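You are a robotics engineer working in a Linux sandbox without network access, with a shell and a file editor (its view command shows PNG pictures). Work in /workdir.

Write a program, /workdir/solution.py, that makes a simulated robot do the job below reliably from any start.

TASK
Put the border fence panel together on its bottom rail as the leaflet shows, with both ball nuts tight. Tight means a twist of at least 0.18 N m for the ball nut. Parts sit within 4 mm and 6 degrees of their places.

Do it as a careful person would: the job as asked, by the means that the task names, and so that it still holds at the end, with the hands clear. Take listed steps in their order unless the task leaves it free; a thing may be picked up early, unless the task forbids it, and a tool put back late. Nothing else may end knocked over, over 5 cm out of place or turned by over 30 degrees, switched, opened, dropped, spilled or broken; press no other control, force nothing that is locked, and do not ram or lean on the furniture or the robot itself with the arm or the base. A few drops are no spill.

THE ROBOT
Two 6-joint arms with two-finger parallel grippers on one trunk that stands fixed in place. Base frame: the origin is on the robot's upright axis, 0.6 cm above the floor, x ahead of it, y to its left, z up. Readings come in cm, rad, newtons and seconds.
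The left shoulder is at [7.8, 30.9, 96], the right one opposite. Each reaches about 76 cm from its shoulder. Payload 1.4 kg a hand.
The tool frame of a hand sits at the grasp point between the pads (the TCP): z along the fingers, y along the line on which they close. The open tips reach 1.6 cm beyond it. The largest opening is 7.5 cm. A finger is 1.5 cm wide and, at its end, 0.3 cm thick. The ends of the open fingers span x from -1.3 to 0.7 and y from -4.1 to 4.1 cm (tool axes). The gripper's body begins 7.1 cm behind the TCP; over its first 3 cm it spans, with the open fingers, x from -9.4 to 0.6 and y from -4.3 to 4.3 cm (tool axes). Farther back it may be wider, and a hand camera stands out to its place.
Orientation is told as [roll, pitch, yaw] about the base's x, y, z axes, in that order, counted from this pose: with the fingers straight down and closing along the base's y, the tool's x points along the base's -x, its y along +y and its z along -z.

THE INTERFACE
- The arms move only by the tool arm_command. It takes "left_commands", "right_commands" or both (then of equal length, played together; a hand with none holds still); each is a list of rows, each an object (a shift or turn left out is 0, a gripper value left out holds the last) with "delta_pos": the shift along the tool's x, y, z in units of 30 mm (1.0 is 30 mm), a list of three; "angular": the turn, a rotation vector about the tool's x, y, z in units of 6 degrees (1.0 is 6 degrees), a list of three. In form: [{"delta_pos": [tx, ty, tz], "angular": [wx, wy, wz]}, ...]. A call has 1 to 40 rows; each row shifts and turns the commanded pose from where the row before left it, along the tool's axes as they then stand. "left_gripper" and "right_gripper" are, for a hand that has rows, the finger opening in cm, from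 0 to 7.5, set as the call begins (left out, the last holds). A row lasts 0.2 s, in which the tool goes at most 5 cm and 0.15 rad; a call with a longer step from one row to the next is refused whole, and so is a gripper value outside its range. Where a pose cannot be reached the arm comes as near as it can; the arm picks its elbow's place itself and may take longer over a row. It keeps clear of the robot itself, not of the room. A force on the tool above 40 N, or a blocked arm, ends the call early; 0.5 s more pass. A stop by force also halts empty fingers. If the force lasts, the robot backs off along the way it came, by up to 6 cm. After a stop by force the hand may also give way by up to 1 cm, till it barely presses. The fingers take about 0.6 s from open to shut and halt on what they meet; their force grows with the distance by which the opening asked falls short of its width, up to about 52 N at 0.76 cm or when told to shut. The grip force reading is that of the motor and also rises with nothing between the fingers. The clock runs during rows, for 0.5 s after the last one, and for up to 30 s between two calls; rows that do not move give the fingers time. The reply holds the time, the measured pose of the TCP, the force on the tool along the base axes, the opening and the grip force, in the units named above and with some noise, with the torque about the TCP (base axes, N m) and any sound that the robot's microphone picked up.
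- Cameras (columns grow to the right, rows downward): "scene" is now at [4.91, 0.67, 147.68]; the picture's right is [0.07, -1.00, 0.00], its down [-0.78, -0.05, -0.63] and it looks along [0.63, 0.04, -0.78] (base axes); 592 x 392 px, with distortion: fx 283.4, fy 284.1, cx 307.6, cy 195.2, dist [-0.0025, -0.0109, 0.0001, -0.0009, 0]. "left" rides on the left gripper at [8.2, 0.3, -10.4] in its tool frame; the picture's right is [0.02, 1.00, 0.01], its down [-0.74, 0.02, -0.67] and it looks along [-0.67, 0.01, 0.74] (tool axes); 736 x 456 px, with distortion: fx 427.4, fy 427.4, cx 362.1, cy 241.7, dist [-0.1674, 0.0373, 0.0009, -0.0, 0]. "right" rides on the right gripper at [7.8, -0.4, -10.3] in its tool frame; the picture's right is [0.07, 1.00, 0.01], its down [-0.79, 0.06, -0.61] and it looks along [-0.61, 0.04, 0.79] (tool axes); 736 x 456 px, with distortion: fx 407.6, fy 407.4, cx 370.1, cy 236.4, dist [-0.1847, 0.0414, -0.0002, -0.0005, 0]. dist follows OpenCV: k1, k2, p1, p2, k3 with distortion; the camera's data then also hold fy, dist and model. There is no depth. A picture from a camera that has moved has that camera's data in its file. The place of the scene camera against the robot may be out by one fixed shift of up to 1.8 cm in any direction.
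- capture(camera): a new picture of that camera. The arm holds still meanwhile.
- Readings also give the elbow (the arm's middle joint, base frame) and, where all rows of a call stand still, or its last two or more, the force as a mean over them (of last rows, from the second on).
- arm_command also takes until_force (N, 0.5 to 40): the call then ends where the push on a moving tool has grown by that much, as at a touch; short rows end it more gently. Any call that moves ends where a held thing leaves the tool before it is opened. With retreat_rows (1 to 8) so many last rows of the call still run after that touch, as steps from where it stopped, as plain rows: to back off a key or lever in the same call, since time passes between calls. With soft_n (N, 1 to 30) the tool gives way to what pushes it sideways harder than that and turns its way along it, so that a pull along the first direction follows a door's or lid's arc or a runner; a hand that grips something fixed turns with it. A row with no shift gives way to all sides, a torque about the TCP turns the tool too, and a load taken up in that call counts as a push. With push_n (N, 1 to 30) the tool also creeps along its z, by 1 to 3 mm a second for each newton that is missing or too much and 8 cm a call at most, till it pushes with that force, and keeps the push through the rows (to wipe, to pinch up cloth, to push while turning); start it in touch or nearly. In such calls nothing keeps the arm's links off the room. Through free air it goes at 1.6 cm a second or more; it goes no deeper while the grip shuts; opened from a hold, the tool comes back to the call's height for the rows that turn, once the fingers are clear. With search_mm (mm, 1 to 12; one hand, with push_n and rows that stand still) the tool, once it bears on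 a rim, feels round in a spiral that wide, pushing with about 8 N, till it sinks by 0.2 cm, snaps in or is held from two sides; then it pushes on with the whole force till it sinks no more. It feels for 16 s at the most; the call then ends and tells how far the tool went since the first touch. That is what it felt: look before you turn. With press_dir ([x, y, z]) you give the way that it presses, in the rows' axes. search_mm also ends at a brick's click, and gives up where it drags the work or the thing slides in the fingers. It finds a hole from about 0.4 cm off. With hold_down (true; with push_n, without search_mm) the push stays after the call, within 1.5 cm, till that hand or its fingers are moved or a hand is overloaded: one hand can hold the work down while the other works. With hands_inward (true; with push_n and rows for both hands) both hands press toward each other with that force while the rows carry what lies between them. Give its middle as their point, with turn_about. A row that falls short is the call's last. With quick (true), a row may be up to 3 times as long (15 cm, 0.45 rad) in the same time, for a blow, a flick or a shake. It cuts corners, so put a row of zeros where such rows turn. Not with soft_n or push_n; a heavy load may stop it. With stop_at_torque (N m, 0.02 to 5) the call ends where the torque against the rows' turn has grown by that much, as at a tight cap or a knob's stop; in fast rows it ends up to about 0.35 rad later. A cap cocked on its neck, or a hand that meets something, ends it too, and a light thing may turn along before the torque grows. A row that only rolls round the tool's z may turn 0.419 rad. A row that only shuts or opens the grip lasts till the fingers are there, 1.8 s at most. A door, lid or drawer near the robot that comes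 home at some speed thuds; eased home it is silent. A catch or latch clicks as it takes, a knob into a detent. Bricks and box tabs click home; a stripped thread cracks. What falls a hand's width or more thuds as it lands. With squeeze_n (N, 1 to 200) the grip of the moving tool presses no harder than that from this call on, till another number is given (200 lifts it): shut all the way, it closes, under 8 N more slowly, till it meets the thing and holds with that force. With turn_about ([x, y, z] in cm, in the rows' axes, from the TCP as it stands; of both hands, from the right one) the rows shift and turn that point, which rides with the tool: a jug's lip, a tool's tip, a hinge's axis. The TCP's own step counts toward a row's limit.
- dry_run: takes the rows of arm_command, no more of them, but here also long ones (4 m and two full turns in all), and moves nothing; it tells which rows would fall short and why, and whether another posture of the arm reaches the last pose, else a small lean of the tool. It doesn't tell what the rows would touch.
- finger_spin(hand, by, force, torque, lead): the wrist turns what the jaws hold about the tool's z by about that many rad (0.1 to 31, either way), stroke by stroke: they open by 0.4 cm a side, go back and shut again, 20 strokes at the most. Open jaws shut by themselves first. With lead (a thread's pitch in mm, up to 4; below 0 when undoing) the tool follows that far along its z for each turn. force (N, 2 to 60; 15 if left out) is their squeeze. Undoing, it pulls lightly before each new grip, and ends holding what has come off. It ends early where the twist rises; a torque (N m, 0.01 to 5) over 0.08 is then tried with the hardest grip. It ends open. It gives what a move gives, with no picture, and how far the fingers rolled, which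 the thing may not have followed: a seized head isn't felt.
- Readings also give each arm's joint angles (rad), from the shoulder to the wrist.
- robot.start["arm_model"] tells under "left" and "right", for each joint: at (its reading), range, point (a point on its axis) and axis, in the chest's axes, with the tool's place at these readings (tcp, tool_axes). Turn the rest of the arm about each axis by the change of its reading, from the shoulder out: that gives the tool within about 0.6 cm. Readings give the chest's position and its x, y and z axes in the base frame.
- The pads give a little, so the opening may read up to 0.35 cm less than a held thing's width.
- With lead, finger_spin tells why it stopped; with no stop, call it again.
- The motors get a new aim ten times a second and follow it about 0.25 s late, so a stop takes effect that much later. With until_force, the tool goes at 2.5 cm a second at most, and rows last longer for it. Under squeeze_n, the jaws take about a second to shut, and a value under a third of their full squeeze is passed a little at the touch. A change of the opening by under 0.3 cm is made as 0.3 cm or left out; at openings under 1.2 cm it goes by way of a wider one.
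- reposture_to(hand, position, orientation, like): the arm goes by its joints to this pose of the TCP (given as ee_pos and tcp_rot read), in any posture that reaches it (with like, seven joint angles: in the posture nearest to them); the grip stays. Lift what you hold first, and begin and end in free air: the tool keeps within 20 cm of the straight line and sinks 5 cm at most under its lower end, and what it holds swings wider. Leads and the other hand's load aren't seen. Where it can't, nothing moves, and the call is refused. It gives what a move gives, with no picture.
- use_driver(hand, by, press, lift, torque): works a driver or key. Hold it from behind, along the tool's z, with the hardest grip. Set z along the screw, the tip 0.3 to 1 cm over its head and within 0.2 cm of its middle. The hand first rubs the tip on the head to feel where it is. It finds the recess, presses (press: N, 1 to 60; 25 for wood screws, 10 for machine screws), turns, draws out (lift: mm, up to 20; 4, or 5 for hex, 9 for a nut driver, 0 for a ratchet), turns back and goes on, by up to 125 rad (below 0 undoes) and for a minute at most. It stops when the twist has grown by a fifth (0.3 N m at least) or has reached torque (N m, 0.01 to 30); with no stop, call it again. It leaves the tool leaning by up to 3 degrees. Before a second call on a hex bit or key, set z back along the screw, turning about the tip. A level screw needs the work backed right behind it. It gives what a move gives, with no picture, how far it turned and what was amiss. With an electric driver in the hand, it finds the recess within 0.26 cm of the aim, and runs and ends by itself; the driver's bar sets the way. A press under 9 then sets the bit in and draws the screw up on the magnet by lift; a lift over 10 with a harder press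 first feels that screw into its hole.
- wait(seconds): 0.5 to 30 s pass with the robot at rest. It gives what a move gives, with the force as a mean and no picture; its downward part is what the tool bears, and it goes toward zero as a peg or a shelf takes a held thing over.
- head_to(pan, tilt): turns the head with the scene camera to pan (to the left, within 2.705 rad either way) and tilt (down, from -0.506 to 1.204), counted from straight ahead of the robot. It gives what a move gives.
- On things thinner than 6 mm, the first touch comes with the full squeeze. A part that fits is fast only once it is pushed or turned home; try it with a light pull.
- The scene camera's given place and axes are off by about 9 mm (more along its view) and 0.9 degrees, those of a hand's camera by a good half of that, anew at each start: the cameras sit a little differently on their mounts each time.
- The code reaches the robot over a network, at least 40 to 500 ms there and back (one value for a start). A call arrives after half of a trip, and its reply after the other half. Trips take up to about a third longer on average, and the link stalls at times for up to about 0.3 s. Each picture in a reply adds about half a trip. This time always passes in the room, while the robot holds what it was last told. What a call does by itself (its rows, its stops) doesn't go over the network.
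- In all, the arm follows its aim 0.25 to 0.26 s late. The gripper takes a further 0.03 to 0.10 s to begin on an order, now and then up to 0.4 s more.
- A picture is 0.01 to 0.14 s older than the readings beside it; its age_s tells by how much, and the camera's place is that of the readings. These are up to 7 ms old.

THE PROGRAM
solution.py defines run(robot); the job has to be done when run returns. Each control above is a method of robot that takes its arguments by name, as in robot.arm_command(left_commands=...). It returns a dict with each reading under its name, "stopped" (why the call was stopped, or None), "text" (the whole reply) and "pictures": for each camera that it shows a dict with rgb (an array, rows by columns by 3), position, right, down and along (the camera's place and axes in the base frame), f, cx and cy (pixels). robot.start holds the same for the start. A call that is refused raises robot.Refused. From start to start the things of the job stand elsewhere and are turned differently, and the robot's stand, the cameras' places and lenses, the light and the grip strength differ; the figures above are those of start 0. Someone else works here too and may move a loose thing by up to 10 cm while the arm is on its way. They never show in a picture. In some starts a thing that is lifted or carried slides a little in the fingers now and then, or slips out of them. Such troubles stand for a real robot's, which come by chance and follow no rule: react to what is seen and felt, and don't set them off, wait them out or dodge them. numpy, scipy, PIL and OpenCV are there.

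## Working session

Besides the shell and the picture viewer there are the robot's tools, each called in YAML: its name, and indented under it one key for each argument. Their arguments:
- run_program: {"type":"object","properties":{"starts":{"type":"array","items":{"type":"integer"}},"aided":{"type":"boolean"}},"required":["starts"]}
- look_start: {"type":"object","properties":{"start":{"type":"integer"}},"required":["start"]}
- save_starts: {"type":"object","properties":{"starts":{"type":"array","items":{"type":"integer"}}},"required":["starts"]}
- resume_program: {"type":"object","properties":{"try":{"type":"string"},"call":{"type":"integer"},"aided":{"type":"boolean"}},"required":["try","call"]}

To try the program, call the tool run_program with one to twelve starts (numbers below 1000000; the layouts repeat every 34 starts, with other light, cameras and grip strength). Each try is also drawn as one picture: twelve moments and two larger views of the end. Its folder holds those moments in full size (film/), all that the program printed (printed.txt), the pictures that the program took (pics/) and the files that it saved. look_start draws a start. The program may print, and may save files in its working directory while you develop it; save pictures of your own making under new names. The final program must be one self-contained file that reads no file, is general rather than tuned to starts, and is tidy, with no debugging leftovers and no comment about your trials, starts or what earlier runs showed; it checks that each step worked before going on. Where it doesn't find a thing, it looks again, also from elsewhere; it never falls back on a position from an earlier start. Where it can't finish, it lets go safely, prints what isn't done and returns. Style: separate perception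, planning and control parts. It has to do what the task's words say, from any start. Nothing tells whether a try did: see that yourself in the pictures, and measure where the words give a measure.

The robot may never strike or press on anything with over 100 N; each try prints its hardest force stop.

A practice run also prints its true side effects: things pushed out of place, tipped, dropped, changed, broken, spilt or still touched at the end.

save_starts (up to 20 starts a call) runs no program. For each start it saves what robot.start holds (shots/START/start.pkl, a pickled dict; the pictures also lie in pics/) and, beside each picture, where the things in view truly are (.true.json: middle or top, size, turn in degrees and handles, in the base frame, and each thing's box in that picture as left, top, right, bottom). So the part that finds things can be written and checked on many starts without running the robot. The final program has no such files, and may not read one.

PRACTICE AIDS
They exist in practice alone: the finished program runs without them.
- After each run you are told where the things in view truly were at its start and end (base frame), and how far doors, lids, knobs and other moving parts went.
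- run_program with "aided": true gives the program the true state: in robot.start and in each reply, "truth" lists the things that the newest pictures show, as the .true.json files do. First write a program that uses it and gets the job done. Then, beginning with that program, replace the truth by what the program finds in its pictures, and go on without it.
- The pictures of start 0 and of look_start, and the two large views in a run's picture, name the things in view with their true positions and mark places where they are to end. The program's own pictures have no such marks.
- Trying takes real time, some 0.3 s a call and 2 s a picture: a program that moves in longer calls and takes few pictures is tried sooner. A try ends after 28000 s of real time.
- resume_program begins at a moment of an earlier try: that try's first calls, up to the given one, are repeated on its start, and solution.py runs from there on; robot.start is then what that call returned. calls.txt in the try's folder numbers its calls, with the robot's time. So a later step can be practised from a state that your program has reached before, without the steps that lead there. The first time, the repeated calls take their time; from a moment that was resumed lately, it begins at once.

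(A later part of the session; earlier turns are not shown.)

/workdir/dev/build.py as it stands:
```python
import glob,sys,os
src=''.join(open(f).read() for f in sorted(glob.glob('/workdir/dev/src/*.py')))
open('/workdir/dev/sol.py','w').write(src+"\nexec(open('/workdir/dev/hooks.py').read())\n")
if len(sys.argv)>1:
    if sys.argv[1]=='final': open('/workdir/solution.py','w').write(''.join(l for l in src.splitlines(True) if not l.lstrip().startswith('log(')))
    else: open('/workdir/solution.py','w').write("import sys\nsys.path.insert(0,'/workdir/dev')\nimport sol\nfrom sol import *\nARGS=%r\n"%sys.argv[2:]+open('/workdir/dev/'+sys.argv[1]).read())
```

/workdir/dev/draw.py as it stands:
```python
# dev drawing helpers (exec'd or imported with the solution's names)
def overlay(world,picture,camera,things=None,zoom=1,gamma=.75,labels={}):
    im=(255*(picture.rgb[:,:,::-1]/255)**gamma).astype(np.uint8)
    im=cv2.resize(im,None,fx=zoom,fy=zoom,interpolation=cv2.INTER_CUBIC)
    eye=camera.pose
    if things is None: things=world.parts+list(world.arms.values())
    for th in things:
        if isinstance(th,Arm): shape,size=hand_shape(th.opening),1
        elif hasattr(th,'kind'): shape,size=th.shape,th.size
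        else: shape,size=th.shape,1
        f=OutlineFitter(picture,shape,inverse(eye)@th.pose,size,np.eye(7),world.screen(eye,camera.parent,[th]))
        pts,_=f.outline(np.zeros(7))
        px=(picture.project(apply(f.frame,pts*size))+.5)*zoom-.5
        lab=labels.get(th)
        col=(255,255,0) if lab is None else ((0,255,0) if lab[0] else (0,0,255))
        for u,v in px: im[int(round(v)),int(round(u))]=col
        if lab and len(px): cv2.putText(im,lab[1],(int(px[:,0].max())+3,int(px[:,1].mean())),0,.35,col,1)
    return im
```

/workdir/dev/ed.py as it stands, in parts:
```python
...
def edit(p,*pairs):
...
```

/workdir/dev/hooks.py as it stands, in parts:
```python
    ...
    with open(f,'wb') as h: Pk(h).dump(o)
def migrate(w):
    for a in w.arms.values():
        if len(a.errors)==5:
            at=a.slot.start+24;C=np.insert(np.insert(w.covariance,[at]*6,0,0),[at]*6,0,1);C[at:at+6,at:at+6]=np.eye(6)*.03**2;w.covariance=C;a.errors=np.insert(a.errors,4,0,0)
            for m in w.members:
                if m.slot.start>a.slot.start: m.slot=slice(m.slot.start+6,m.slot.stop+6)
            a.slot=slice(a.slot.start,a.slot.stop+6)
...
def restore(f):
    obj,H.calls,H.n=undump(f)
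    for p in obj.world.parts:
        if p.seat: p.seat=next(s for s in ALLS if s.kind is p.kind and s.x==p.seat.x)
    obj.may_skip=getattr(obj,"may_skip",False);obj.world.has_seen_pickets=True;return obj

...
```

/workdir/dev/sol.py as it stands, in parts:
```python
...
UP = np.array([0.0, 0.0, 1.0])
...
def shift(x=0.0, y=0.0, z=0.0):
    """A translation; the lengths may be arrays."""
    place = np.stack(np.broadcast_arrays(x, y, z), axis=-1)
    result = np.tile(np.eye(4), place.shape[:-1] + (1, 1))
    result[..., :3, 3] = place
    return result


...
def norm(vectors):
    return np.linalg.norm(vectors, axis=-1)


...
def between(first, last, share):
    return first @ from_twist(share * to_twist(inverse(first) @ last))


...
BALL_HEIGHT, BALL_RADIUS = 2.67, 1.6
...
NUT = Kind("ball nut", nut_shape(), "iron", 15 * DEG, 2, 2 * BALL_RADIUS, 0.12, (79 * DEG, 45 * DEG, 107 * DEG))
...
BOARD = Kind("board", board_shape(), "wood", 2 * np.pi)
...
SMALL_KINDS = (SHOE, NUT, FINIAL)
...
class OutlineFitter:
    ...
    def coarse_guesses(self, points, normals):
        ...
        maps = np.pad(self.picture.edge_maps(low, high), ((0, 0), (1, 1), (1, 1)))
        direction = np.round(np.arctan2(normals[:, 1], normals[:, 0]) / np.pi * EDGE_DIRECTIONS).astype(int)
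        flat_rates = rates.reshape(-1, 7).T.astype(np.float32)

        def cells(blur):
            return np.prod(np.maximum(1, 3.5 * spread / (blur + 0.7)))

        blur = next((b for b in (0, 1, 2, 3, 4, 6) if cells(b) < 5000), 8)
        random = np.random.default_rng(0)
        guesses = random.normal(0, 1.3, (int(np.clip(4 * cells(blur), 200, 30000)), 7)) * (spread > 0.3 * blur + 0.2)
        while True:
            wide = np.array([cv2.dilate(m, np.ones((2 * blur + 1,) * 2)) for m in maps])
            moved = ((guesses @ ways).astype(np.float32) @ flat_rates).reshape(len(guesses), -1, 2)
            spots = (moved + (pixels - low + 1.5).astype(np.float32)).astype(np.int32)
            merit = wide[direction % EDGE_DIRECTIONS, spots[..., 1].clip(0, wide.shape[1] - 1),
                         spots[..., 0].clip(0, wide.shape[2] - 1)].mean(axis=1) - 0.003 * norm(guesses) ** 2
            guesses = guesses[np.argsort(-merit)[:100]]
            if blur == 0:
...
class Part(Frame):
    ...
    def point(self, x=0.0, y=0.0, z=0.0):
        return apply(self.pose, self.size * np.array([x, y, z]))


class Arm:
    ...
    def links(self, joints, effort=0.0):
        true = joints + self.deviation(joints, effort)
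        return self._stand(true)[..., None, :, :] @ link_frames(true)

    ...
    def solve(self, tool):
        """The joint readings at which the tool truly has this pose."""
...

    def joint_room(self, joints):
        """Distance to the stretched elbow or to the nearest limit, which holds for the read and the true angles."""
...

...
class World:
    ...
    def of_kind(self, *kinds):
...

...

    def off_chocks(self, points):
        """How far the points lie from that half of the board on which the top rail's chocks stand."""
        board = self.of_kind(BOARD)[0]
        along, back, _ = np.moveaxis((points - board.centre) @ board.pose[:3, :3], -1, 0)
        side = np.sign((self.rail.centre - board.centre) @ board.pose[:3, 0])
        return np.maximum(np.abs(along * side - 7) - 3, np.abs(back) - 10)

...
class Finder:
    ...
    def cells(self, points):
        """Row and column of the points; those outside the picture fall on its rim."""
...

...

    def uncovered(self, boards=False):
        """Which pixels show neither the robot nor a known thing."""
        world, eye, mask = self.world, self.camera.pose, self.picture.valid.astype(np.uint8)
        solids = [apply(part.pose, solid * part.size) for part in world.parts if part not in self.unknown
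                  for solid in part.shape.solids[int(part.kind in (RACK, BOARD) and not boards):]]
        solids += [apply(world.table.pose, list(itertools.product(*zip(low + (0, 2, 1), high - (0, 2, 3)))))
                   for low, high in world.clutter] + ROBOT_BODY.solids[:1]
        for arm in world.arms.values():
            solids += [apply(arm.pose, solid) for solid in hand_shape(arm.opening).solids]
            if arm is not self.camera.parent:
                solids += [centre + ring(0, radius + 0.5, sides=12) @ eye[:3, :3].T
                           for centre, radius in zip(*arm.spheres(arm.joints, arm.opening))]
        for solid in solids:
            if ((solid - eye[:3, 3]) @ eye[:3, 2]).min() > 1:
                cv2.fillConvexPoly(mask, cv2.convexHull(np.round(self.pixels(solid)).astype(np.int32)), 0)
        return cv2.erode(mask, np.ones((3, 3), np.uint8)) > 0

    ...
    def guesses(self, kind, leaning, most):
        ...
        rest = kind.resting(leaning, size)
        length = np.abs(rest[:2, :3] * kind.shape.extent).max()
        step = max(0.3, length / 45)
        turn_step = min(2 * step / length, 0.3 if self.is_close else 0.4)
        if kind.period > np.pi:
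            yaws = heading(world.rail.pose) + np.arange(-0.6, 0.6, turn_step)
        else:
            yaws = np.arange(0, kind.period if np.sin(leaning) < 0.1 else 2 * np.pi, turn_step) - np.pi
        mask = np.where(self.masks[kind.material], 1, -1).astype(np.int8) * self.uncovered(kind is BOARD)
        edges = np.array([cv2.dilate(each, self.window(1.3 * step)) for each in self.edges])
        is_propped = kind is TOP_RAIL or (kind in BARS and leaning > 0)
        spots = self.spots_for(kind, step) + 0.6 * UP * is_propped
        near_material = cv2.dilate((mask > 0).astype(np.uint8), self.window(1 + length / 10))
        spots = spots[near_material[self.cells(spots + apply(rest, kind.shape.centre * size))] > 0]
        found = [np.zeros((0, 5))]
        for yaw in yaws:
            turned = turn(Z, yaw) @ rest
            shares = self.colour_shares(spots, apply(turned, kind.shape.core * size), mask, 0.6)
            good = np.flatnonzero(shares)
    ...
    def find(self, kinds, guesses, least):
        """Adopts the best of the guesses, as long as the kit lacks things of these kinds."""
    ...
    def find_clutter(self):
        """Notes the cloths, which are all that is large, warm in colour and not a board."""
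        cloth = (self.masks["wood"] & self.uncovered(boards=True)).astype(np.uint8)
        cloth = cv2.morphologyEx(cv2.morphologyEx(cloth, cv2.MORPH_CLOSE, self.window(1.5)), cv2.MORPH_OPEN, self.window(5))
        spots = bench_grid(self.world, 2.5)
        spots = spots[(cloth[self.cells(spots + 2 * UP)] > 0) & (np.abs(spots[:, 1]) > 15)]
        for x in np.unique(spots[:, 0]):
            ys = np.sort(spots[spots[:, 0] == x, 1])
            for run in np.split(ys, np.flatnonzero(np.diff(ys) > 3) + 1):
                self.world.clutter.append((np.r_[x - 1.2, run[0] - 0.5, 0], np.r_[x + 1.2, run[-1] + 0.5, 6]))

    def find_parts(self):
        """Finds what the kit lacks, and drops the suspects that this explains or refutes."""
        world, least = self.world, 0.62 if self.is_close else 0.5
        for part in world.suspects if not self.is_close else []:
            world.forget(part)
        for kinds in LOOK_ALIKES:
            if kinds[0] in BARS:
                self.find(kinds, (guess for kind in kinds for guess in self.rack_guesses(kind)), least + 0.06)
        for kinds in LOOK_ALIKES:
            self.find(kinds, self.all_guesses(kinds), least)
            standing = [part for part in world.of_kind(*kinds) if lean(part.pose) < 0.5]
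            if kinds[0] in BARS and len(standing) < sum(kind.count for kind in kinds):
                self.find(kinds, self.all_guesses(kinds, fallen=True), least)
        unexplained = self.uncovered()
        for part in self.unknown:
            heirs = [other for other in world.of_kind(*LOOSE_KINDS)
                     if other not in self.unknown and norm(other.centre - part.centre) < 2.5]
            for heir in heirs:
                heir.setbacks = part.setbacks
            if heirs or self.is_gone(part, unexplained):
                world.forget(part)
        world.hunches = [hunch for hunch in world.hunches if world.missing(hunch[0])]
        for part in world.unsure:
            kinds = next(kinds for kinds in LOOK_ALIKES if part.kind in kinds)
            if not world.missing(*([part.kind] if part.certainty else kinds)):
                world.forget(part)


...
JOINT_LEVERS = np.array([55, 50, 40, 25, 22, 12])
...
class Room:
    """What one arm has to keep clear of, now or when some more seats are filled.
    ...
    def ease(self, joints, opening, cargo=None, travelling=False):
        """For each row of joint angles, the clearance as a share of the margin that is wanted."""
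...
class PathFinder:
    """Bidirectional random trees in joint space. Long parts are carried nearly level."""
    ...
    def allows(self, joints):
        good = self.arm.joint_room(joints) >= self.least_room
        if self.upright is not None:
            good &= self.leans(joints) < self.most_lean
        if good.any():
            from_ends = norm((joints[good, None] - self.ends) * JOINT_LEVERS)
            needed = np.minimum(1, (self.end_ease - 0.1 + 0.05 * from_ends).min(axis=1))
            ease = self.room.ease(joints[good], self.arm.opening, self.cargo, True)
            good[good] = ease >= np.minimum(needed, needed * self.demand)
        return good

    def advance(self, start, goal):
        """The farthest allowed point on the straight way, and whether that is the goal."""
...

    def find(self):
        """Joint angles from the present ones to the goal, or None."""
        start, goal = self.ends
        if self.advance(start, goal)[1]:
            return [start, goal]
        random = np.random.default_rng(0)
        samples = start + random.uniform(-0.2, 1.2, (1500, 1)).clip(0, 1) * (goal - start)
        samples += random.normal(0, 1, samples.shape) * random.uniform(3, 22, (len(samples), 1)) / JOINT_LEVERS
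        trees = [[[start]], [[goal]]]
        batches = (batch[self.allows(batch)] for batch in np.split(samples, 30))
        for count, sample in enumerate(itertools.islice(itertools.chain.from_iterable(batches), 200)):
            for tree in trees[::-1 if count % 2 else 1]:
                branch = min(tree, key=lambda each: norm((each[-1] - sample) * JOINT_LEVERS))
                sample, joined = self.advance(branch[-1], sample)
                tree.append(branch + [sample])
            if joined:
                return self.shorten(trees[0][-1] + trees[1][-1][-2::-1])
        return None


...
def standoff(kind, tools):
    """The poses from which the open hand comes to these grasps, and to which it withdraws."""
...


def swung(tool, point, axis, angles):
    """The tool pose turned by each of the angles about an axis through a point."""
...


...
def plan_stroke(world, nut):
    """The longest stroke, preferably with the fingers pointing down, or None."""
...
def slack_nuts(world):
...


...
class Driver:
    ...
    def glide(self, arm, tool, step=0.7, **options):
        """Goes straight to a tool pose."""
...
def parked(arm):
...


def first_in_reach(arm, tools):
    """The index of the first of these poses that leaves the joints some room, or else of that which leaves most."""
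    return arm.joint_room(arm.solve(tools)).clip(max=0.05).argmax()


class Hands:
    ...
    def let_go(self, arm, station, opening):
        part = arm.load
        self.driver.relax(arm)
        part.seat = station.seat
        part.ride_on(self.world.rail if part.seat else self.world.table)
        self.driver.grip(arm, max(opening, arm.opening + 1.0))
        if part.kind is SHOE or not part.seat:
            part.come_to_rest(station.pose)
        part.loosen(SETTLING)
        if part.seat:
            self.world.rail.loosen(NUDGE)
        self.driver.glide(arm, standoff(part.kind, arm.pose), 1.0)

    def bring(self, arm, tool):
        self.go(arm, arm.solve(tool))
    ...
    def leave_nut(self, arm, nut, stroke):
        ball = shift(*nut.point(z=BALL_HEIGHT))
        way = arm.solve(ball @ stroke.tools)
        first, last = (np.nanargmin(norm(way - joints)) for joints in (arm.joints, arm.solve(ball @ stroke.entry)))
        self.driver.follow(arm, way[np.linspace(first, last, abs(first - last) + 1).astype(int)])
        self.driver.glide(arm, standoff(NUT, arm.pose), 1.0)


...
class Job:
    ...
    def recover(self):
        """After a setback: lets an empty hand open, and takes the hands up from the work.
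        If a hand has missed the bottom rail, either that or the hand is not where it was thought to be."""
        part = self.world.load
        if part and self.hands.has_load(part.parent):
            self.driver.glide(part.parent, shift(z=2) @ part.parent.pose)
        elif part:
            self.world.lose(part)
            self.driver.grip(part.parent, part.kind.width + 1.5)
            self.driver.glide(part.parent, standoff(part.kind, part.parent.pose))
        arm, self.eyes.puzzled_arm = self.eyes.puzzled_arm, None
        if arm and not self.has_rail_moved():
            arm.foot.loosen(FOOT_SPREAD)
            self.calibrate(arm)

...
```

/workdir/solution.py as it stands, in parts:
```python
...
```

```bash
cd /workdir/dev; cat src/55_views.py; cat h2.py; cat ed.py; cat g1.py; nproc
```

```text
# =============================================================================
# Planning: where to look from
# =============================================================================

@dataclass
class Mate:
    """A point on a carried part, and the point on another part that it has to meet."""
    part: Part
    point: tuple
    base: Part
    base_point: tuple

    @property
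    def here(self):
        return self.part.point(*self.point)

    @property
    def there(self):
        return self.base.point(*self.base_point)

    @property
    def doubt(self):
        """How ill known the sideways gap between the two points is."""
        covariance = self.part.world.doubt(self.part, self.base, self.here)
        return np.sqrt(np.linalg.eigvalsh(covariance[:2, :2])[-1])


def stages_of(world, part, seat, place):
    """The groups of mates that a part meets, one after the other, on its way down to this pose."""
    def tops(*kinds):
        bases = [base for base in world.of_kind(*kinds) if base.seat and (seat.kind is TOP_RAIL or base.seat.x == seat.x)]
        return [Mate(part, (round(place[:3, 0] @ world.rail.pose[:3, 0]) * (base.seat.x - seat.x), 0, 0),
                     base, (0, 0, base.shape.extent[2])) for base in bases]

    into_rail = [Mate(part, (0, 0, 0), world.rail, (seat.x, 0, RAIL_TOP))]
    stages = {SHOE: [into_rail], PLAIN: [tops(SHOE), into_rail], TWISTED: [tops(SHOE), into_rail], POST: [into_rail],
              TOP_RAIL: [tops(TWISTED), tops(PLAIN), tops(POST)], NUT: [tops(POST)], FINIAL: [tops(PLAIN, TWISTED)]}
    return [mates for mates in stages[seat.kind] if mates]


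def view_points(world, arm, target, distances, count=40, bearing=None):
    """Free joint angles, the handiest first, at which the arm's camera looks past its fingers at a point."""
    random, tries, room = np.random.default_rng(), 6000, Room(world, arm)
    if world.other(arm).load:
        room.add_arm(world.other(arm), lowered=5)
    rays = unit(np.c_[random.uniform(-0.55, 0.55, tries), random.uniform(-0.36, -0.05, tries), np.ones(tries)])
    in_camera = rays * random.uniform(*distances, (tries, 1))
    fingers = Screen([(inverse(arm.camera.local), hand_shape(FULL_OPENING).slabs, 1.0)])
    in_tool = apply(arm.camera.local, in_camera[~fingers.hides(in_camera)])
    yaws, tilts, rolls = random.uniform((-2.6, -0.5, -0.3), (2.6, 1.3, 0.3), (len(in_tool), 3)).T
    tools = shift(*target) @ tool_axes(yaws, tilts) @ turn(Z, rolls) @ shift(*-in_tool.T)
    joints, to_eyes = arm.solve(tools), (tools @ arm.camera.local)[:, :3, 3] - target
    usable = (arm.joint_room(joints) > 0.08) & (np.abs(joints[:, 4]) < 1.15)
    if bearing is not None:
        usable &= bearing(unit(to_eyes))
    usable[usable] = room.gaps(tools[usable, :3, 3], 3.0) > TRAVEL_MARGIN
    usable[usable] = ~world.screen(shift(*target), None, [arm, *world.parts]).hides(to_eyes[usable])
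    joints = joints[usable][:5 * count]
    if len(joints):
        joints = joints[room.ease(joints, FULL_OPENING, travelling=True) > 1.05][:count]
    return joints[np.argsort(norm((joints - arm.joints) * JOINT_LEVERS))]


def sight(world, arm, joints, part, about):
    """Information that a picture would give on a part's twist, in world axes about a point."""
    eye = arm.links(joints)[6] @ arm.camera.local
    seen = inverse(eye) @ part.pose
    information = OutlineFitter(arm.lens, part.shape, seen, world.size, np.eye(7),
                                world.screen(eye, arm, [part])).promise()
    information = np.linalg.solve(np.eye(6) + information @ fit_floor(seen, part.shape)[:6, :6], information)
    carry = adjoint(inverse(part.pose) @ shift(*about))
    return carry.T @ information @ carry


def views_of_mate(world, arm, mate):
    """Joint angles from which a picture tells much about a mate's gap, the best first."""
    rows = adjoint(shift(*-mate.here) @ mate.part.pose) @ world.relative_rows(mate.part, mate.base)
    known = np.linalg.inv(rows @ world.covariance @ rows.T + np.diag(np.square([0.05] * 3 + [0.001] * 3)))
    steady = np.diag(1 / np.square([0.2] * 3 + [0.004] * 3))

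    def drawback(joints):
        of_part, of_base = (sight(world, arm, joints, each, mate.here) for each in (mate.part, mate.base))
        gained = of_part - of_part @ np.linalg.solve(of_part + of_base + steady, of_part)
        doubt = np.sqrt(np.trace(np.linalg.inv(known + gained)[:2, :2]))
        return doubt * (1 + 0.002 * norm((joints - arm.joints) * JOINT_LEVERS))

    target = (mate.here + mate.there) / 2
    return sorted(view_points(world, arm, target, (16, 40), bearing=lambda way: way[:, 2] > 0.15), key=drawback)


def views_of_part(world, arm, part, distances, bearing=None):
    """Joint angles from which the arm's camera sees a part, the best first."""

    def drawback(joints):
        seen = np.trace(sight(world, arm, joints, part, part.centre)[:3, :3])
        return -np.sqrt(seen) / (1 + 0.004 * norm((joints - arm.joints) * JOINT_LEVERS))

    return sorted(view_points(world, arm, part.centre, distances, 20, bearing), key=drawback)


class Search:
    """Chooses views that show the suspects, and the spots of the bench that no hand has looked at.
    Beside the rack's empty holes a picket may stand, hidden from the head; such spots count only if seen at full height."""

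    def __init__(self, world, scene, clue=None):
        self.world, self.spots = world, bench_grid(world, 2.5) + UP
        self.spots = self.spots[world.inside_bench(self.spots) > 1]
        self.spots = self.spots[Room(world, None, world.suspects, False).gaps(self.spots + 0.5 * UP, 1.2, 1) > 0]
        self.weights = np.where(world.in_view(scene, world.head.pose, None, self.spots), 0.05, 1.0)
        middle, reach = (world.rail.centre, 40) if clue is None else (clue, 18)
        self.weights *= np.exp(-0.5 * (norm((self.spots - middle)[:, :2]) / reach) ** 2)
        self.weights *= apply(inverse(world.rail.pose), self.spots)[:, 1] < 28
        row = [world.of_kind(RACK)[0].point(x, RACK_DEPTH + y, 16) for x in RACK_PICKETS for y in (-3, 3)]
        self.is_tall = np.arange(len(self.spots) + len(row)) >= len(self.spots)
        self.spots, self.weights = np.r_[self.spots, row], np.r_[self.weights, [15.0] * len(row)]
        self.urgency = {}

    def _shown(self, arm, eye):
        upward = np.outer(self.is_tall, UP)
        feet, tops = (self.world.in_view(arm.lens, eye, arm, self.spots + rise * upward) for rise in (-11, 5))
        return feet & tops & (norm(self.spots - eye[:3, 3]) < CLOSE_VIEW - 3)

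    def _merit(self, arm, joints):
        world, eye = self.world, arm.links(joints)[6] @ arm.camera.local
        merit = self.weights @ self._shown(arm, eye)
        for part, urgency in self.urgency.items():
            way = eye[:3, 3] - part.centre
            nearness = np.clip((CLOSE_VIEW - norm(way)) / 10, 0, 1)
            if nearness and (part.certainty == SUSPECT or unit(way) @ part.first_bearing < NEW_SIDE - 0.01):
                merit += urgency * nearness * world.share_in_view(arm.lens, eye, arm, part) ** 3
        return merit / (1 + 0.002 * norm((joints - arm.joints) * JOINT_LEVERS))

    def next_views(self):
        """An arm and its view points, the best first, for the place that is most in need of a look."""
        self.urgency = {part: self.urgency.get(part, 30.0) for part in self.world.unsure}
        self.weights[self.is_tall] *= self.world.missing(PLAIN, TWISTED) > 0
        for picket in self.world.of_kind(PLAIN, TWISTED):
            self.weights[self.is_tall & (norm((self.spots - picket.centre)[:, :2]) < 4.5)] *= picket.certainty < SURE
        nearby = cdist(self.spots, self.spots) < 8
        best = (nearby @ self.weights).argmax()
        suspect = max(self.urgency, key=self.urgency.get, default=None)
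        target = suspect.centre if suspect and self.urgency[suspect] > nearby[best] @ self.weights else self.spots[best]
        arm = self.world.nearest_arm(target)
        views = view_points(self.world, arm, target, (20, 38), 30, lambda way: way[:, 2] > 0.45)
        views = sorted(views, key=lambda joints: -self._merit(arm, joints))
        self.weights[norm(self.spots - target) < 8] *= 0.5
        for part in self.urgency:
            self.urgency[part] *= 0.5 if norm(part.centre - target) < 1 else 1
        return arm, views

    def note_view(self, arm):
        self.weights[self._shown(arm, arm.camera.pose)] *= 0.15
from sol import *
import sys
j=restore('/workdir/runs/'+sys.argv[1]);w=j.world
seats=ready_steps(w)[0]
for p in w.of_kind(seats[0].kind):
  if p.seat: continue
  pl=MovePlanner(w,p);print(p.kind.name,p.centre,p.certainty,p.setbacks,'lean',lean(p.pose)/DEG,'axis',p.pose[:3,2],[(a.name,len(h.poses),h.drawbacks[0]) for a,h in pl.grasps])
  for s in seats:
    t=s.stations(w);print(s.x,'direct',pl.best_move(pl.grasps,t))
    so,cr=pl.stopovers(0);print(len(so))
    on=pl.grasps_at(t,possible_holds(w,p.kind,so[0].pose)[:1]);print('onward',[(a.name,len(h.poses),h.drawbacks[0],np.unique((np.arccos(-h.poses[:,2,2])/DEG).round())) for a,h in on])
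    print('rough',np.isfinite(pl.rough_costs(pl.grasps,so)).sum(),np.isfinite(pl.rough_costs(on,so)).sum())
    print(pl.by_stopover(t))
import glob
def edit(p,*pairs):
    p=glob.glob('/workdir/dev/src/'+p+'*')[0] if p[0].isdigit() else '/workdir/dev/'+p
    s=open(p).read()
    for a,b in zip(pairs[::2],pairs[1::2]):
        if isinstance(a,tuple):
            assert s.count(a[0])==1,(p,a,s.count(a[0]));i=s.index(a[0]);j=s.index(a[1],i+1) if a[1] else len(s);s=s[:i]+b+s[j:]
        else:
            assert s.count(a)==1,(p,a,s.count(a));s=s.replace(a,b)
    open(p,'w').write(s)
import sys
from rawlib import *
def scene_of(st):
    if os.path.exists(f'/workdir/runs/020_start{st}'):
        w,pic,_,_=raw(f'020_start{st}/',0) if 0 else raw2(f'/workdir/runs/020_start{st}')
        w0=w;w=World();s=pickle.load(open(f'/workdir/shots/{st}/start.pkl','rb'))
        for h in SIDES: w.arms[h]=Arm(w,h,s,s['pictures'][h]);w.arms[h].joints=w.arms[h].command=w0.arms[h].joints
    else:
        s=pickle.load(open(f'/workdir/shots/{st}/start.pkl','rb'));w=World()
        for h in SIDES: w.arms[h]=Arm(w,h,s,s['pictures'][h])
        pic=Picture(s['pictures']['scene'])
    w.head=Frame(w,pic.told_pose,[1.1,1.1,1.3,.01,.01,.01]);return w,pic
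def raw2(d):
    d=undump(d+'/raw/000.pkl');m=dict(d['meta']);m['rgb']=cv2.imdecode(d['png'],1);return d['world'],Picture(m),0,0
def scene_world(st):
    w,pic=scene_of(st)
    t=time.time();f=Finder(w,pic,w.head);f.find_fixtures();t1=time.time()
    if w.rail and not os.environ.get('FIX'): f.find_parts()
    return w,pic,f,(t1-t,time.time()-t1)
if __name__=='__main__':
  ims=[]
  for st in map(int,sys.argv[1:]):
    H.labels={};w,pic,f,ts=scene_world(st);tr=saved_truth(st);r=[t for t in tr if t['name']=='bottom rail'][0]
    out=[]
    if w.rail:
        off=np.array(r['centre'])-w.rail.centre;used=set()
        for t in tr if not os.environ.get('FIX') else []:
            p=min(w.of_kind(BOTTOM_RAIL,*LOOSE_KINDS),key=lambda p:norm(p.centre+off-t['centre']));dd=norm(p.centre+off-t['centre'])
            if dd>2.5: out.append('MISS %s %s'%(t['name'].split()[-1],np.round(t['centre'][:2])))
            else:
                used.add(p)
                if p.kind.name!=t['name']: out.append('%s as %s'%(t['name'],p.kind.name))
                elif abs(lean(p.pose)/DEG-t['tilt'])>25: out.append('%s lean %.0f'%(t['name'],lean(p.pose)/DEG))
        out+=['+%s%s %s'%(p.kind.name.split()[-1],'' if p.kind in FIXTURES else p.centre[:2].round(),H.labels[p][1]) for p in w.parts if p not in used and p.kind not in FIXTURES]
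    print(st,'%.0f+%.0fs k %.3f/%.3f'%(*ts,w.size,r['size'][0]/32),'; '.join(out),flush=True)
    im=overlay(w,pic,w.head,things=w.parts,zoom=2,labels=H.labels)
    for lo,hi in w.clutter: cv2.line(im,*[tuple((2*f.pixels(np.array([lo[0]+1.2,y,w.bench]))).astype(int)) for y in(lo[1],hi[1])],(255,0,255))
    if getattr(w,'front',None) is not None: cv2.line(im,*[tuple((2*f.pixels(apply(w.front,(x,0,0)))).astype(int)) for x in(-50,50)],(0,255,255))
    im=im[60:660,100:1100].copy();cv2.putText(im,str(st),(5,25),0,.8,(0,255,255),2);ims.append(im)
  n=2 if len(ims)<7 else 3
  while len(ims)%n: ims.append(ims[0]*0)
  im=np.vstack([np.hstack(ims[i:i+n]) for i in range(0,len(ims),n)])
  cv2.imwrite('/workdir/tmp/a.png',im if n==2 else cv2.resize(im,None,fx=.66,fy=.66,interpolation=cv2.INTER_AREA))
2
```

```bash
cd /workdir/dev; grep -n "clutter" src/* *.py | grep -v "^sol.py"; cat S; cat R; cat sh2.py; cat h5.py
```

```text
src/30_belief.py:285:        self.members, self.parts, self.clutter, self.hunches = [], [], [], []
src/40_finder.py:60:                   for low, high in world.clutter] + ROBOT_BODY.solids[:1]
src/40_finder.py:336:            self.find_clutter()
src/40_finder.py:361:    def find_clutter(self):
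src/40_finder.py:370:                self.world.clutter.append((np.r_[x - 1.2, run[0] - 0.5, 0], np.r_[x + 1.2, run[-1] + 0.5, 6]))
src/50_plan.py:31:        boxes += [(world.table.pose, *box, 0.5) for box in world.clutter]
e4.py:19:    for c,yaw in (((66.6,-20.9,74.8),65),((36.3,-32.3,74.8),82)): w.clutter.append((shift(*c),np.array([-2.2,-2.2,-1.4]),np.array([2.2,2.2,1.8])))
e4.py:20:    w.clutter.append((shift(59,-40,73.4),np.array([-14,-12,0]),np.array([14,12,.9])))
g1.py:37:    for lo,hi in w.clutter: cv2.line(im,*[tuple((2*f.pixels(np.array([lo[0]+1.2,y,w.bench]))).astype(int)) for y in(lo[1],hi[1])],(255,0,255))
sol_v1.py:853:        self.members, self.parts, self.clutter = [], [], []
sol_v1.py:999:        boxes += [(*box, 0.5) for box in world.clutter]
t13.py:7:print([ (c if not hasattr(c,'shape') else c.shape) for c in w.clutter][:3])
#!/usr/bin/env python3
# S run : one short line per start
import sys,glob,re
for d in sorted(glob.glob('/workdir/runs/'+sys.argv[1]+'*')):
    out=[];dep=0;bad=0;last=''
    for l in open(d+'/log.txt'):
        m=re.match(r'\[(\d+) (\d+)\] +(\S+) ?(.*)',l)
        if not m:
            if 'Error' in l: out.append('\n  '+l.strip()[:150])
            continue
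        c,t,k,r=m.groups()
        if k=='AUDIT': out.append('[%s] %s\n '%(c,r[:200]))
        elif k=='depth': dep+=1
        elif k=='settle': bad+=float(r.split()[1])>3
        elif k=='MOVE' and 'SHOVE' in r: out.append('DRAG@'+c)
        elif k=='SETBACK': out.append('<%s %s>'%(c,r[:60].replace('the ','')))
        elif k=='!!':
            tag='OOR' if 'out of reach' in r else 'LEFT' if 'left the tool' in r else 'FORCE' if 'force on the' in r else r[12:60] if 'so far' not in r else ''
            if tag and not (out and tag in out[-1]): out.append('%s@%s'%(tag,c))
        elif k=='CHECKPOINT': last='t=%s %s'%(t,r.split()[-1])
        elif k=='PUT':
            n=r.split();n=n[0][:2] if 'picket'==n[1] else n[1][:2];y=re.search(r'yaw (\S+) tilt (\S+)',r)
            out.append(n+('_' if ' None ' in r else '')+(str(dep) if dep>dict(pl=2,tw=2,to=3).get(n,1) else '')+'!'*bad+('(y%s t%s)'%y.groups() if y and ' None ' not in r and n!='nu' and (abs(float(y[1]))>3 or float(y[2])>2) else ''));dep=bad=0
    print(d.split('/')[-1],' '.join(out),last)
#!/bin/bash
# R run from to [grep -v] [width]
awk -v a=$2 -v b=$3 '{n=substr($1,2)+0; if(n>=a&&n<=b) print}' /workdir/runs/$1/log.txt | grep -v "${4:-CHECK\|scene}" | cut -c1-${5:-170}
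# sh2.py cols width run:idx ... (raw pictures; idx+o for overlay)
import sys,cv2,glob,numpy as np
from sol import *
cols,wd=int(sys.argv[1]),int(sys.argv[2]);ims=[]
for a in sys.argv[3:]:
    r,i=a.split(':');o=i.endswith('o');i=int(i.strip('o'))
    if o: im=cv2.imread(glob.glob('/workdir/runs/%s/p%03d_*'%(r,i))[0])
    else: im=cv2.imdecode(undump('/workdir/runs/%s/raw/%03d.pkl'%(r,i))['png'],1)[...,::-1]
    im=cv2.resize(np.ascontiguousarray(im),(wd,wd*456//736),interpolation=cv2.INTER_AREA);im=(255*(im/255)**.75).astype(np.uint8);cv2.putText(im,a,(3,14),0,.45,(0,255,255),1);ims.append(im)
while len(ims)%cols: ims.append(ims[0]*0)
cv2.imwrite('/workdir/tmp/a.png',np.vstack([np.hstack(ims[i:i+cols]) for i in range(0,len(ims),cols)]))
# offline run of the whole plan: h5.py moved(0/1) starts..
from sol import *
import sys
mv=int(sys.argv[1])
for st in map(int,sys.argv[2:]):
    w=world_of(st);rnd=np.random.default_rng(st+100*mv);t0=time.time()
    for a in w.arms.values(): a.joints=a.command=parked(a)
    for k in range(200*bool(mv)):
        an=rnd.uniform(0,6.28);T=shift(*rnd.uniform(4,10)*np.r_[np.cos(an),np.sin(an)])@w.rail.pose@turn(Z,rnd.uniform(-.2,.2))
        sp=apply(T,np.r_[ring(0,2,6.5,x=14),ring(0,2,6.5,x=-14),np.outer(np.linspace(-15,15,9),(1,0,0))])
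        if w.inside_boards(sp).max()<0 and min(norm((sp-p.centre)[:,:2]).min() for p in w.parts if p.is_loose)>3: w.rail.local=inverse(w.table.pose)@T;break
    while len(w.of_kind(NUT))<2:
        c=np.r_[rnd.uniform(25,75),rnd.uniform(-65,20),0];c[2]=w.support(c)
        if w.inside_bench(c)>2 and abs(w.inside_boards(c))>1.8 and norm(c[:2]-(6,-30))<66 and Room(w,None,(),False).gaps((c+3*UP)[None],0,1)[0]>2.95 and min(norm((c-p.centre)[:2]) for p in w.parts)>5 and apply(inverse(w.rail.pose),c)[1]<18:
            Part(w,NUT,shift(*c)@turn(Z,rnd.uniform(0,6.28))@NUT.resting(NUT.leans[0],w.size),w.table).certainty=SURE
    out=[];skip=False
    for k in range(50):
        if not open_seats(w): break
        m=next_move(w,False) or next_move(w,False)
        if not m:
            kind=ready_steps(w)[0][0].kind;m=next_move(w,True)
            if not skip or not m: out.append('%s %s%s'%('SKIP' if m else 'NONE',kind.name,[p.centre[:2].round() for p in w.of_kind(kind) if not p.seat]));skip=True
            if not m: break
        p=m.part;p.setbacks+=.25*(not m.target.seat)
        if not m.target.seat or m.cost>3: out.append('%s%s %s %.1f %s->%s'%('DRAG '*m.is_shove,p.kind.name.split()[-1],m.arm.name[0],m.cost,p.centre[:2].astype(int),'seat' if m.target.seat else m.target.pose[:2,3].astype(int)))
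        p.seat=m.target.seat;p.local=inverse(p.parent.pose)@(w.on_rail(p.seat.x,p.seat.z) if p.seat else m.target.pose)
    print(st,w.rail.centre[:2].astype(int),'%.0fs'%(time.time()-t0),' | '.join(o for o in out if not(o.startswith('nut') and float(o.split()[2])<5))[:600],flush=True)
```

```bash
cd /workdir/dev; python3 - <<'E'
from ed import edit
edit('30','''        self.members, self.parts, self.clutter, self.hunches = [], [], [], []
''','''        self.members, self.parts, self.hunches, self.cloth = [], [], [], np.zeros((0, 3))
''','''    def off_chocks(self, points):''','''    def cloth_boxes(self, spared=()):
        """Boxes, in the table's axes, that cover the cloths except round these parts."""
        spots = self.cloth
        for part in spared:
            spots = spots[norm(spots - part.centre) > 9]
        for x in np.unique(spots[:, X]):
            ys = np.sort(spots[spots[:, X] == x, Y])
            for run in np.split(ys, np.flatnonzero(np.diff(ys) > 3) + 1):
                yield np.r_[x - 1.2, run[0] - 0.5, 0], np.r_[x + 1.2, run[-1] + 0.5, 6]

    def off_chocks(self, points):''')
edit('40','''    def uncovered(self, boards=False):''','''    def uncovered(self, boards=False, cloths=True):''',
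'''for low, high in world.clutter] +''','''for low, high in world.cloth_boxes() if cloths] +''',
'''astype(np.int8) * self.uncovered(kind is BOARD)
''','''astype(np.int8)
        mask *= self.uncovered(boards=kind is BOARD, cloths=kind.material != "iron")
''',
'self.find_clutter()','self.find_cloths()','def find_clutter(self)','def find_cloths(self)',
('''        spots = spots[(cloth[self.cells(spots + 2 * UP)] > 0)''','''    def find_parts('''),'''        self.world.cloth = spots[(cloth[self.cells(spots + 2 * UP)] > 0) & (np.abs(spots[:, 1]) > 15)]

''',
'''        unexplained = self.uncovered()
''','''        unexplained = self.uncovered() | (self.uncovered(cloths=False) & self.masks["iron"])
''')
edit('50','''        boxes += [(world.table.pose, *box, 0.5) for box in world.clutter]
''','''        small_parts = [part for part in world.of_kind(*SMALL_KINDS) if part.certainty]
        boxes += [(world.table.pose, *box, 0.5) for box in world.cloth_boxes(small_parts)]
''')
edit('hooks.py','''def migrate(w):
''','''def migrate(w):
    if hasattr(w,'clutter'): w.cloth=np.array([(lo[0]+1.2,y,w.bench) for lo,hi in w.clutter for y in np.arange(lo[1]+.5,hi[1],2.5)]).reshape(-1,3);del w.clutter
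''')
edit('g1.py','in w.clutter','in w.cloth_boxes()')
E
python3 build.py; export OMP_NUM_THREADS=1; (python3 h2.py 048_start22/ck_810.pkl 2>&1 | cut -c1-250 | grep -v "^  " | head -12) & (python3 h2.py 048_start33/ck_698.pkl 2>&1 | cut -c1-250| grep -v "^  " | head -12); wait; ./R 048_start31 585 612
```

```text
ball nut [ 48.7  -56.85  75.17] 2 0 lean 79.82841226829636 axis [ 0.38 -0.91  0.18] [('right', 36, np.float64(0.00510779083058132)), ('right', 36, np.float64(0.6061365466547192))]
14.0 direct Move(part=<sol.Part object at 0x7fe467504950>, arm=<sol.Arm object at 0x7fe47b56e710>, hold=array([[-0.  ,  0.01,  1.  , -0.4 ],
150
onward [('left', 120, np.float64(1.6690381224491513), array([52., 58., 64., 70., 76.])), ('right', 120, np.float64(1.3448384530928198e-05), array([16., 22., 28., 34., 40.]))]
rough 0 150
Move(part=<sol.Part object at 0x7fe467504950>, arm=<sol.Arm object at 0x7fe47b56e710>, hold=array([[ 0.1 ,  0.01,  0.99, -0.4 ],
ball nut [ 72.38 -25.17  75.06] 2 0 lean 79.95098192824067 axis [-0.15 -0.97  0.17] [('right', 5, np.float64(4.580806299166616))]
14.0 direct None
150
onward [('left', 120, np.float64(0.008276719033905613), array([28., 34., 40., 46., 52.])), ('right', 120, np.float64(0.0019705053085210785), array([34., 40., 46., 52., 58.]))]
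rough 13 150
Move(part=<sol.Part object at 0x7f80e40b8710>, arm=<sol.Arm object at 0x7f80f826a710>, hold=array([[ 0.82,  0.08,  0.56, -0.41],
[588 1149] pic 133 left d0.10/0.11 bo:0.95/5 nu:0.86/3 ba:0.92/2 po:0.95/6 pl:0.84/0 sh:0.82/0
[588 1149] MOVE ball nut left [35.04 13.72 78.95] cost 1.8 hold [-0.5   0.02  2.83] tilt 95 open 4.4 -14.0
[593 1164] doubt 0.08924340057896593 no truth
[593 1164] pic 134 left d0.13/0.14 po:0.80/3 nu:0.79/3 !pu:0.74/33 pl:0.82/18 tw:0.99/48
[597 1168]    settle 4 0.84 [-0.23  0.28 -0.33] -> [ 0.03 -0.03  0.1 ] F [ 1.8 -0.5 -4. ]
[600 1171]    depth [ 0.05  0.   -0.39] [-0.39 16.51  4.52 -2.08 -0.27 -9.5 ]
[600 1171] pic 135 left d0.11/0.10 po:0.79/1 nu:0.76/4 pu:0.82/17 pl:0.87/5 tw:0.99/2
[604 1180] SETBACK the left arm cannot reach that far
[605 1180] SETBACK the left arm finds no way
[606 1180] SETBACK the left arm finds no way
[607 1180] SETBACK the left arm finds no way
[608 1180] SETBACK the left arm finds no way
[609 1180] SETBACK the left arm finds no way
[610 1180] SETBACK the left arm finds no way
```

```bash
cd /workdir/dev; export OMP_NUM_THREADS=1; cat > n1.py <<'E'
from sol import *
j=restore('/workdir/runs/048_start31/ck_604.pkl');w=j.world;a=w.arms['left'];now=a.pose
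nut=slack_nuts(w)[0];print(a.joints,a.joint_room(a.joints),now[:3,2],now[:3,3])
for n,t in dict(so=standoff(NUT,now),back=now@shift(z=-3.5),up=shift(z=3.5)@now,sw=standoff(NUT,swung(now,nut.point(),UP,[0.6])[0])).items():
    q=a.solve(t);print(n,q,a.joint_room(q),Room(w,a,[nut]).ease(q[None],a.opening))
s=plan_stroke(w,nut);print(s.arm.name,len(s.tools))
g=s.arm.solve(standoff(NUT,shift(*nut.point(z=BALL_HEIGHT))@s.entry));print(g,a.joint_room(g))
p=PathFinder(w,a,g);print(p.end_ease,p.advance(*p.ends),p.find())
print(PathFinder(w,a,parked(a)).find())
E
python3 n1.py
```

```text
[ 0.24  0.48  0.84 -1.46 -1.13 -0.23] 0.0051880718840613405 [ 0.61 -0.78  0.09] [46.85 24.86 96.27]
so [ 0.33  0.42  0.88 -1.49 -1.22 -0.28] -0.0224170930422678 [3.25]
back [ 0.34  0.48  0.89 -1.58 -1.23 -0.29] -0.10931441184408852 [3.24]
up [ 0.24  0.34  0.82 -1.31 -1.13 -0.23] 0.16026806314547803 [3.25]
sw [ 0.01  0.13  1.24 -1.39 -0.31 -0.07] 0.07130923622509155 [1.38]
left 19
[-0.14  0.55 -0.59  1.39 -0.01  0.04] 0.14261326083556125
[0.18 0.71] (array([ 0.24,  0.48,  0.84, -1.46, -1.13, -0.23]), False) None
None
```

```bash
cd /workdir/dev; export OMP_NUM_THREADS=1; python3 - <<'E'
from ed import edit
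edit('50','''(self.end_ease - 0.1 + 0.05 * from_ends)''','''(self.end_ease - 0.1 + 0.05 * self.demand * from_ends)''',
'''    def find(self):
        """Joint angles from''','''    def samples(self):
        """Joint angles to steer for: first straight up and back from either end, then anywhere round the direct way."""
        (start, goal), random = self.ends, np.random.default_rng()
        ups, backs = np.repeat([(3, 4), (5, 0), (0, 5), (9, 6)], 2, axis=0).T
        escapes = self.arm.solve(shift(z=ups) @ self.arm.links(self.ends)[:, 6:] @ shift(z=-backs))
        direct = start + random.uniform(-0.2, 1.2, (1500, 1)).clip(0, 1) * (goal - start)
        detours = random.normal(0, 1, direct.shape) * random.uniform(3, 22, (len(direct), 1)) / JOINT_LEVERS
        return np.r_[escapes.reshape(-1, 6), direct + detours]

    def find(self):
        """Joint angles from''',
('''        random = np.random.default_rng(0)
        samples = start''','''        for count, sample in'''),'''        trees = [[[start]], [[goal]]]
        batches = (batch[self.allows(batch)] for batch in np.array_split(self.samples(), 30))
''')
edit('70','''def first_in_reach(arm, tools):
    """The index of the first of these poses that leaves the joints some room, or else of that which leaves most."""
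    return arm.joint_room(arm.solve(tools)).clip(max=0.05).argmax()
''','''def first_in_reach(arm, tools, room=0.05):
    """The index of the first of these poses that leaves the joints this room, or else of that which leaves most."""
    return arm.joint_room(arm.solve(tools)).clip(max=room).argmax()
''','''        self.driver.glide(arm, standoff(part.kind, arm.pose), 1.0)

''','''        self.withdraw(arm, part.kind)

    def withdraw(self, arm, kind):
        """Takes the open fingers off a part by the usual way or, where the joints do not allow that, straight up or back."""
        usual = standoff(kind, arm.pose)
        ways = np.array([usual, shift(z=3.5) @ arm.pose, arm.pose @ shift(z=-3.5), between(arm.pose, usual, 0.5)])
        self.driver.glide(arm, ways[first_in_reach(arm, ways, -0.005)], 1.0)

''','''        self.driver.glide(arm, standoff(NUT, arm.pose), 1.0)''','''        self.withdraw(arm, NUT)''')
edit('80','''            self.driver.glide(part.parent, standoff(part.kind, part.parent.pose))''','''            self.hands.withdraw(part.parent, part.kind)''')
E
python3 build.py; python3 n1.py | tail -2 | cut -c1-400; ./R 048_start27 486 530 | cut -c1-200
```

```text
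[0.18 0.71] (array([ 0.24,  0.48,  0.84, -1.46, -1.13, -0.23]), False) None
None
[487 910]    settle 5 2.28 [ 0.49 -0.3   0.08] -> [0.17 0.12 0.3 ] F [ 6.1  3.  -1.9]
[489 912]    depth [ 0.21  0.21 -0.01] [  2.53  15.79  34.67 -19.57 -12.13   8.09]
[489 912] pic 117 left d0.01/0.08 po:0.95/1 nu:0.95/1 ba:0.81/2 pu:0.86/6 tw:0.77/1 pl:0.77/0
[492 919]    depth [ 0.01 -0.04 -0.31] [  1.77  -1.82  32.22  11.21 -23.55   8.85]
[492 919] pic 118 left d0.03/0.08 po:0.96/2 nu:0.75/0 ba:0.83/2 pu:0.83/21 tw:0.78/0 pl:0.80/0
[499 932] PUT ball nut (-14.0, np.float64(3.36)) no truth
[499 932] pic 119 right d0.61/0.29 nu:0.98/30 ba:0.94/15 !pu:0.19/4 !po:0.25/1 !tw:0.39/20 !pl:0.44/13
[502 938] SETBACK the ball nut does not sit right
[502 938] pic 120 left d0.17/0.26 nu:0.70/4 !pu:0.32/8 !po:0.41/6 !tw:0.37/15 !pl:0.42/5 !tw:0.27/2
[503 938] MOVE ball nut left [52.85  1.37 93.41] cost 0.1 hold [-0.02  0.29  2.83] tilt 46 open 4.7 -14.0
[507 950]    settle 0 0.25 [-0.03  0.03 -0.01] -> [-0.03  0.03 -0.01] F [-5.9   2.31 -2.11]
[507 950] pic 122 left d0.08/0.21 !bo:0.28/6 nu:0.92/3 !pu:0.26/5 !po:0.41/2 !tw:0.39/12 !sh:0.25/0 !pl:0.54/9 !sh:0.16/4 !pl:0.22/4 !tw:0.42/9 !po:0.49/0
[511 956]    settle 3 0.97 [ 0.17 -0.13  0.21] -> [ 0.02 -0.09  0.04] F [ 7.4 -3.5  0.2]
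[516 961] pic 123 left d0.02/0.21 !bo:0.23/1 nu:0.90/1 !pu:0.25/3 !po:0.48/5 !tw:0.41/13 !sh:0.23/3 !pl:0.36/9 !pl:0.29/4 !tw:0.45/6 !po:0.30/1
[516 961] MOVE ball nut left [52.81  1.79 95.42] cost 0.0 hold [-0.05  0.38  2.88] tilt 46 open 4.1 -14.0
[520 968] pic 124 left d0.78/0.22 po:0.80/4 nu:0.83/1 !pu:0.23/14 !tw:0.19/4 !pl:0.34/13 !tw:0.30/10
[523 975] pic 125 right d0.38/0.24 po:0.80/14 nu:0.70/3 !pu:0.27/8 !tw:0.51/10 !pl:0.62/18 !tw:0.46/46
[526 980] doubt 0.25856041673137636 no truth
[526 980] pic 126 right d0.01/0.35 !po:0.40/5 nu:0.94/0 !pu:0.10/2 !tw:0.14/2 !pl:0.50/23 !tw:0.09/2
```

```bash
cd /workdir/dev; export OMP_NUM_THREADS=1; cat >> n1.py <<'E'
for d in (1,.5):
  p=PathFinder(w,a,g,d);s=p.samples();print(p.allows(s[:16]))
  way=np.linspace(p.ends[0],s[2],10);print(p.room.ease(way,a.opening,None,True),norm((way-way[0])*JOINT_LEVERS),p.allows(way));t=time.time();print(p.find() is not None,time.time()-t)
E
python3 n1.py | tail -6 | cut -c1-400
```

```text
[ True  True  True  True False False  True  True False False False False False False False False]
[0.18 0.17 0.15 0.15 0.15 0.26 0.45 0.66 0.87 1.08] [ 0.    1.22  2.44  3.66  4.88  6.1   7.32  8.53  9.75 10.97] [ True  True False False False False  True  True  True  True]
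False 0.9312772750854492
[ True  True  True  True False False  True  True False False False False False False False False]
[0.18 0.17 0.15 0.15 0.15 0.26 0.45 0.66 0.87 1.08] [ 0.    1.22  2.44  3.66  4.88  6.1   7.32  8.53  9.75 10.97] [ True  True  True  True  True  True  True  True  True  True]
True 0.08154892921447754
```

```bash
cd /workdir/dev; cat J; ./J 048_start27 480 498 | cut -c1-220
```

```text
#!/usr/bin/env python3
import sys,glob,numpy as np
np.set_printoptions(precision=3,suppress=True,linewidth=200)
for l in open(glob.glob('/workdir/runs/'+sys.argv[1])[0]+'/joints.txt'):
    l=l.split()
    if int(sys.argv[2])<=int(l[0])<=int(sys.argv[3]): v=np.array(l[5:],float);print(l[0],l[2][0],l[4],' '.join('%.3f'%x for x in v[:6]),'|',' '.join('%d'%round(x*1e3) for x in v[6:12]),'| F',' '.join('%.0f'%x for x in v[18:21]))
480 l 7.49 -0.722 0.023 0.120 1.023 0.675 -1.220 | -7 -17 13 3 13 -8 | F 2 -1 -0
481 l 7.49 -0.722 0.023 0.120 1.023 0.675 -1.220 | -5 -14 12 5 10 -8 | F 2 -1 1
483 r 2.88 0.482 0.862 -0.667 0.687 0.648 -0.672 | -7 5 -9 -14 8 -5 | F -6 -2 -1
484 r 2.88 0.478 0.863 -0.672 0.712 0.646 -0.672 | -4 4 -5 -14 10 -5 | F -1 0 -1
485 r 2.88 0.477 0.863 -0.670 0.698 0.648 -0.675 | -1 4 -6 -12 8 -2 | F 7 5 1
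486 r 2.88 0.476 0.865 -0.660 0.695 0.653 -0.675 | 0 2 1 -11 19 -2 | F -2 -1 -1
487 r 2.88 0.476 0.862 -0.658 0.701 0.660 -0.677 | -1 -25 0 -17 18 0 | F 6 3 -2
488 r 2.88 0.480 0.865 -0.643 0.666 0.656 -0.674 | 2 9 29 -32 -3 8 | F -1 -0 2
490 r 2.88 0.482 0.873 -0.662 0.700 0.642 -0.679 | 1 -9 28 -3 -13 7 | F 11 5 2
491 l 7.49 -0.722 0.023 0.120 1.023 0.675 -1.220 | -5 -14 12 5 10 -8 | F 2 -1 1
493 l 7.49 0.908 -0.452 0.154 1.104 -0.009 -0.002 | -4 -5 7 6 2 9 | F 2 1 3
494 r 2.88 0.713 0.681 -0.325 0.438 -0.473 0.286 | 6 44 -14 -55 22 49 | F -7 -8 2
495 r 2.88 0.709 0.681 -0.327 0.443 -0.476 0.284 | 4 0 2 -5 3 2 | F -5 -4 -2
496 r 4.1 0.710 0.680 -0.327 0.443 -0.476 0.284 | 3 1 2 -5 4 2 | F -1 -1 -1
497 r 4.1 0.732 0.585 -0.313 0.527 -0.499 0.300 | 5 -14 12 12 -3 11 | F 5 4 1
498 r 4.1 0.732 0.584 -0.312 0.527 -0.499 0.300 | 4 -13 11 10 -5 9 | F 4 3 1
```

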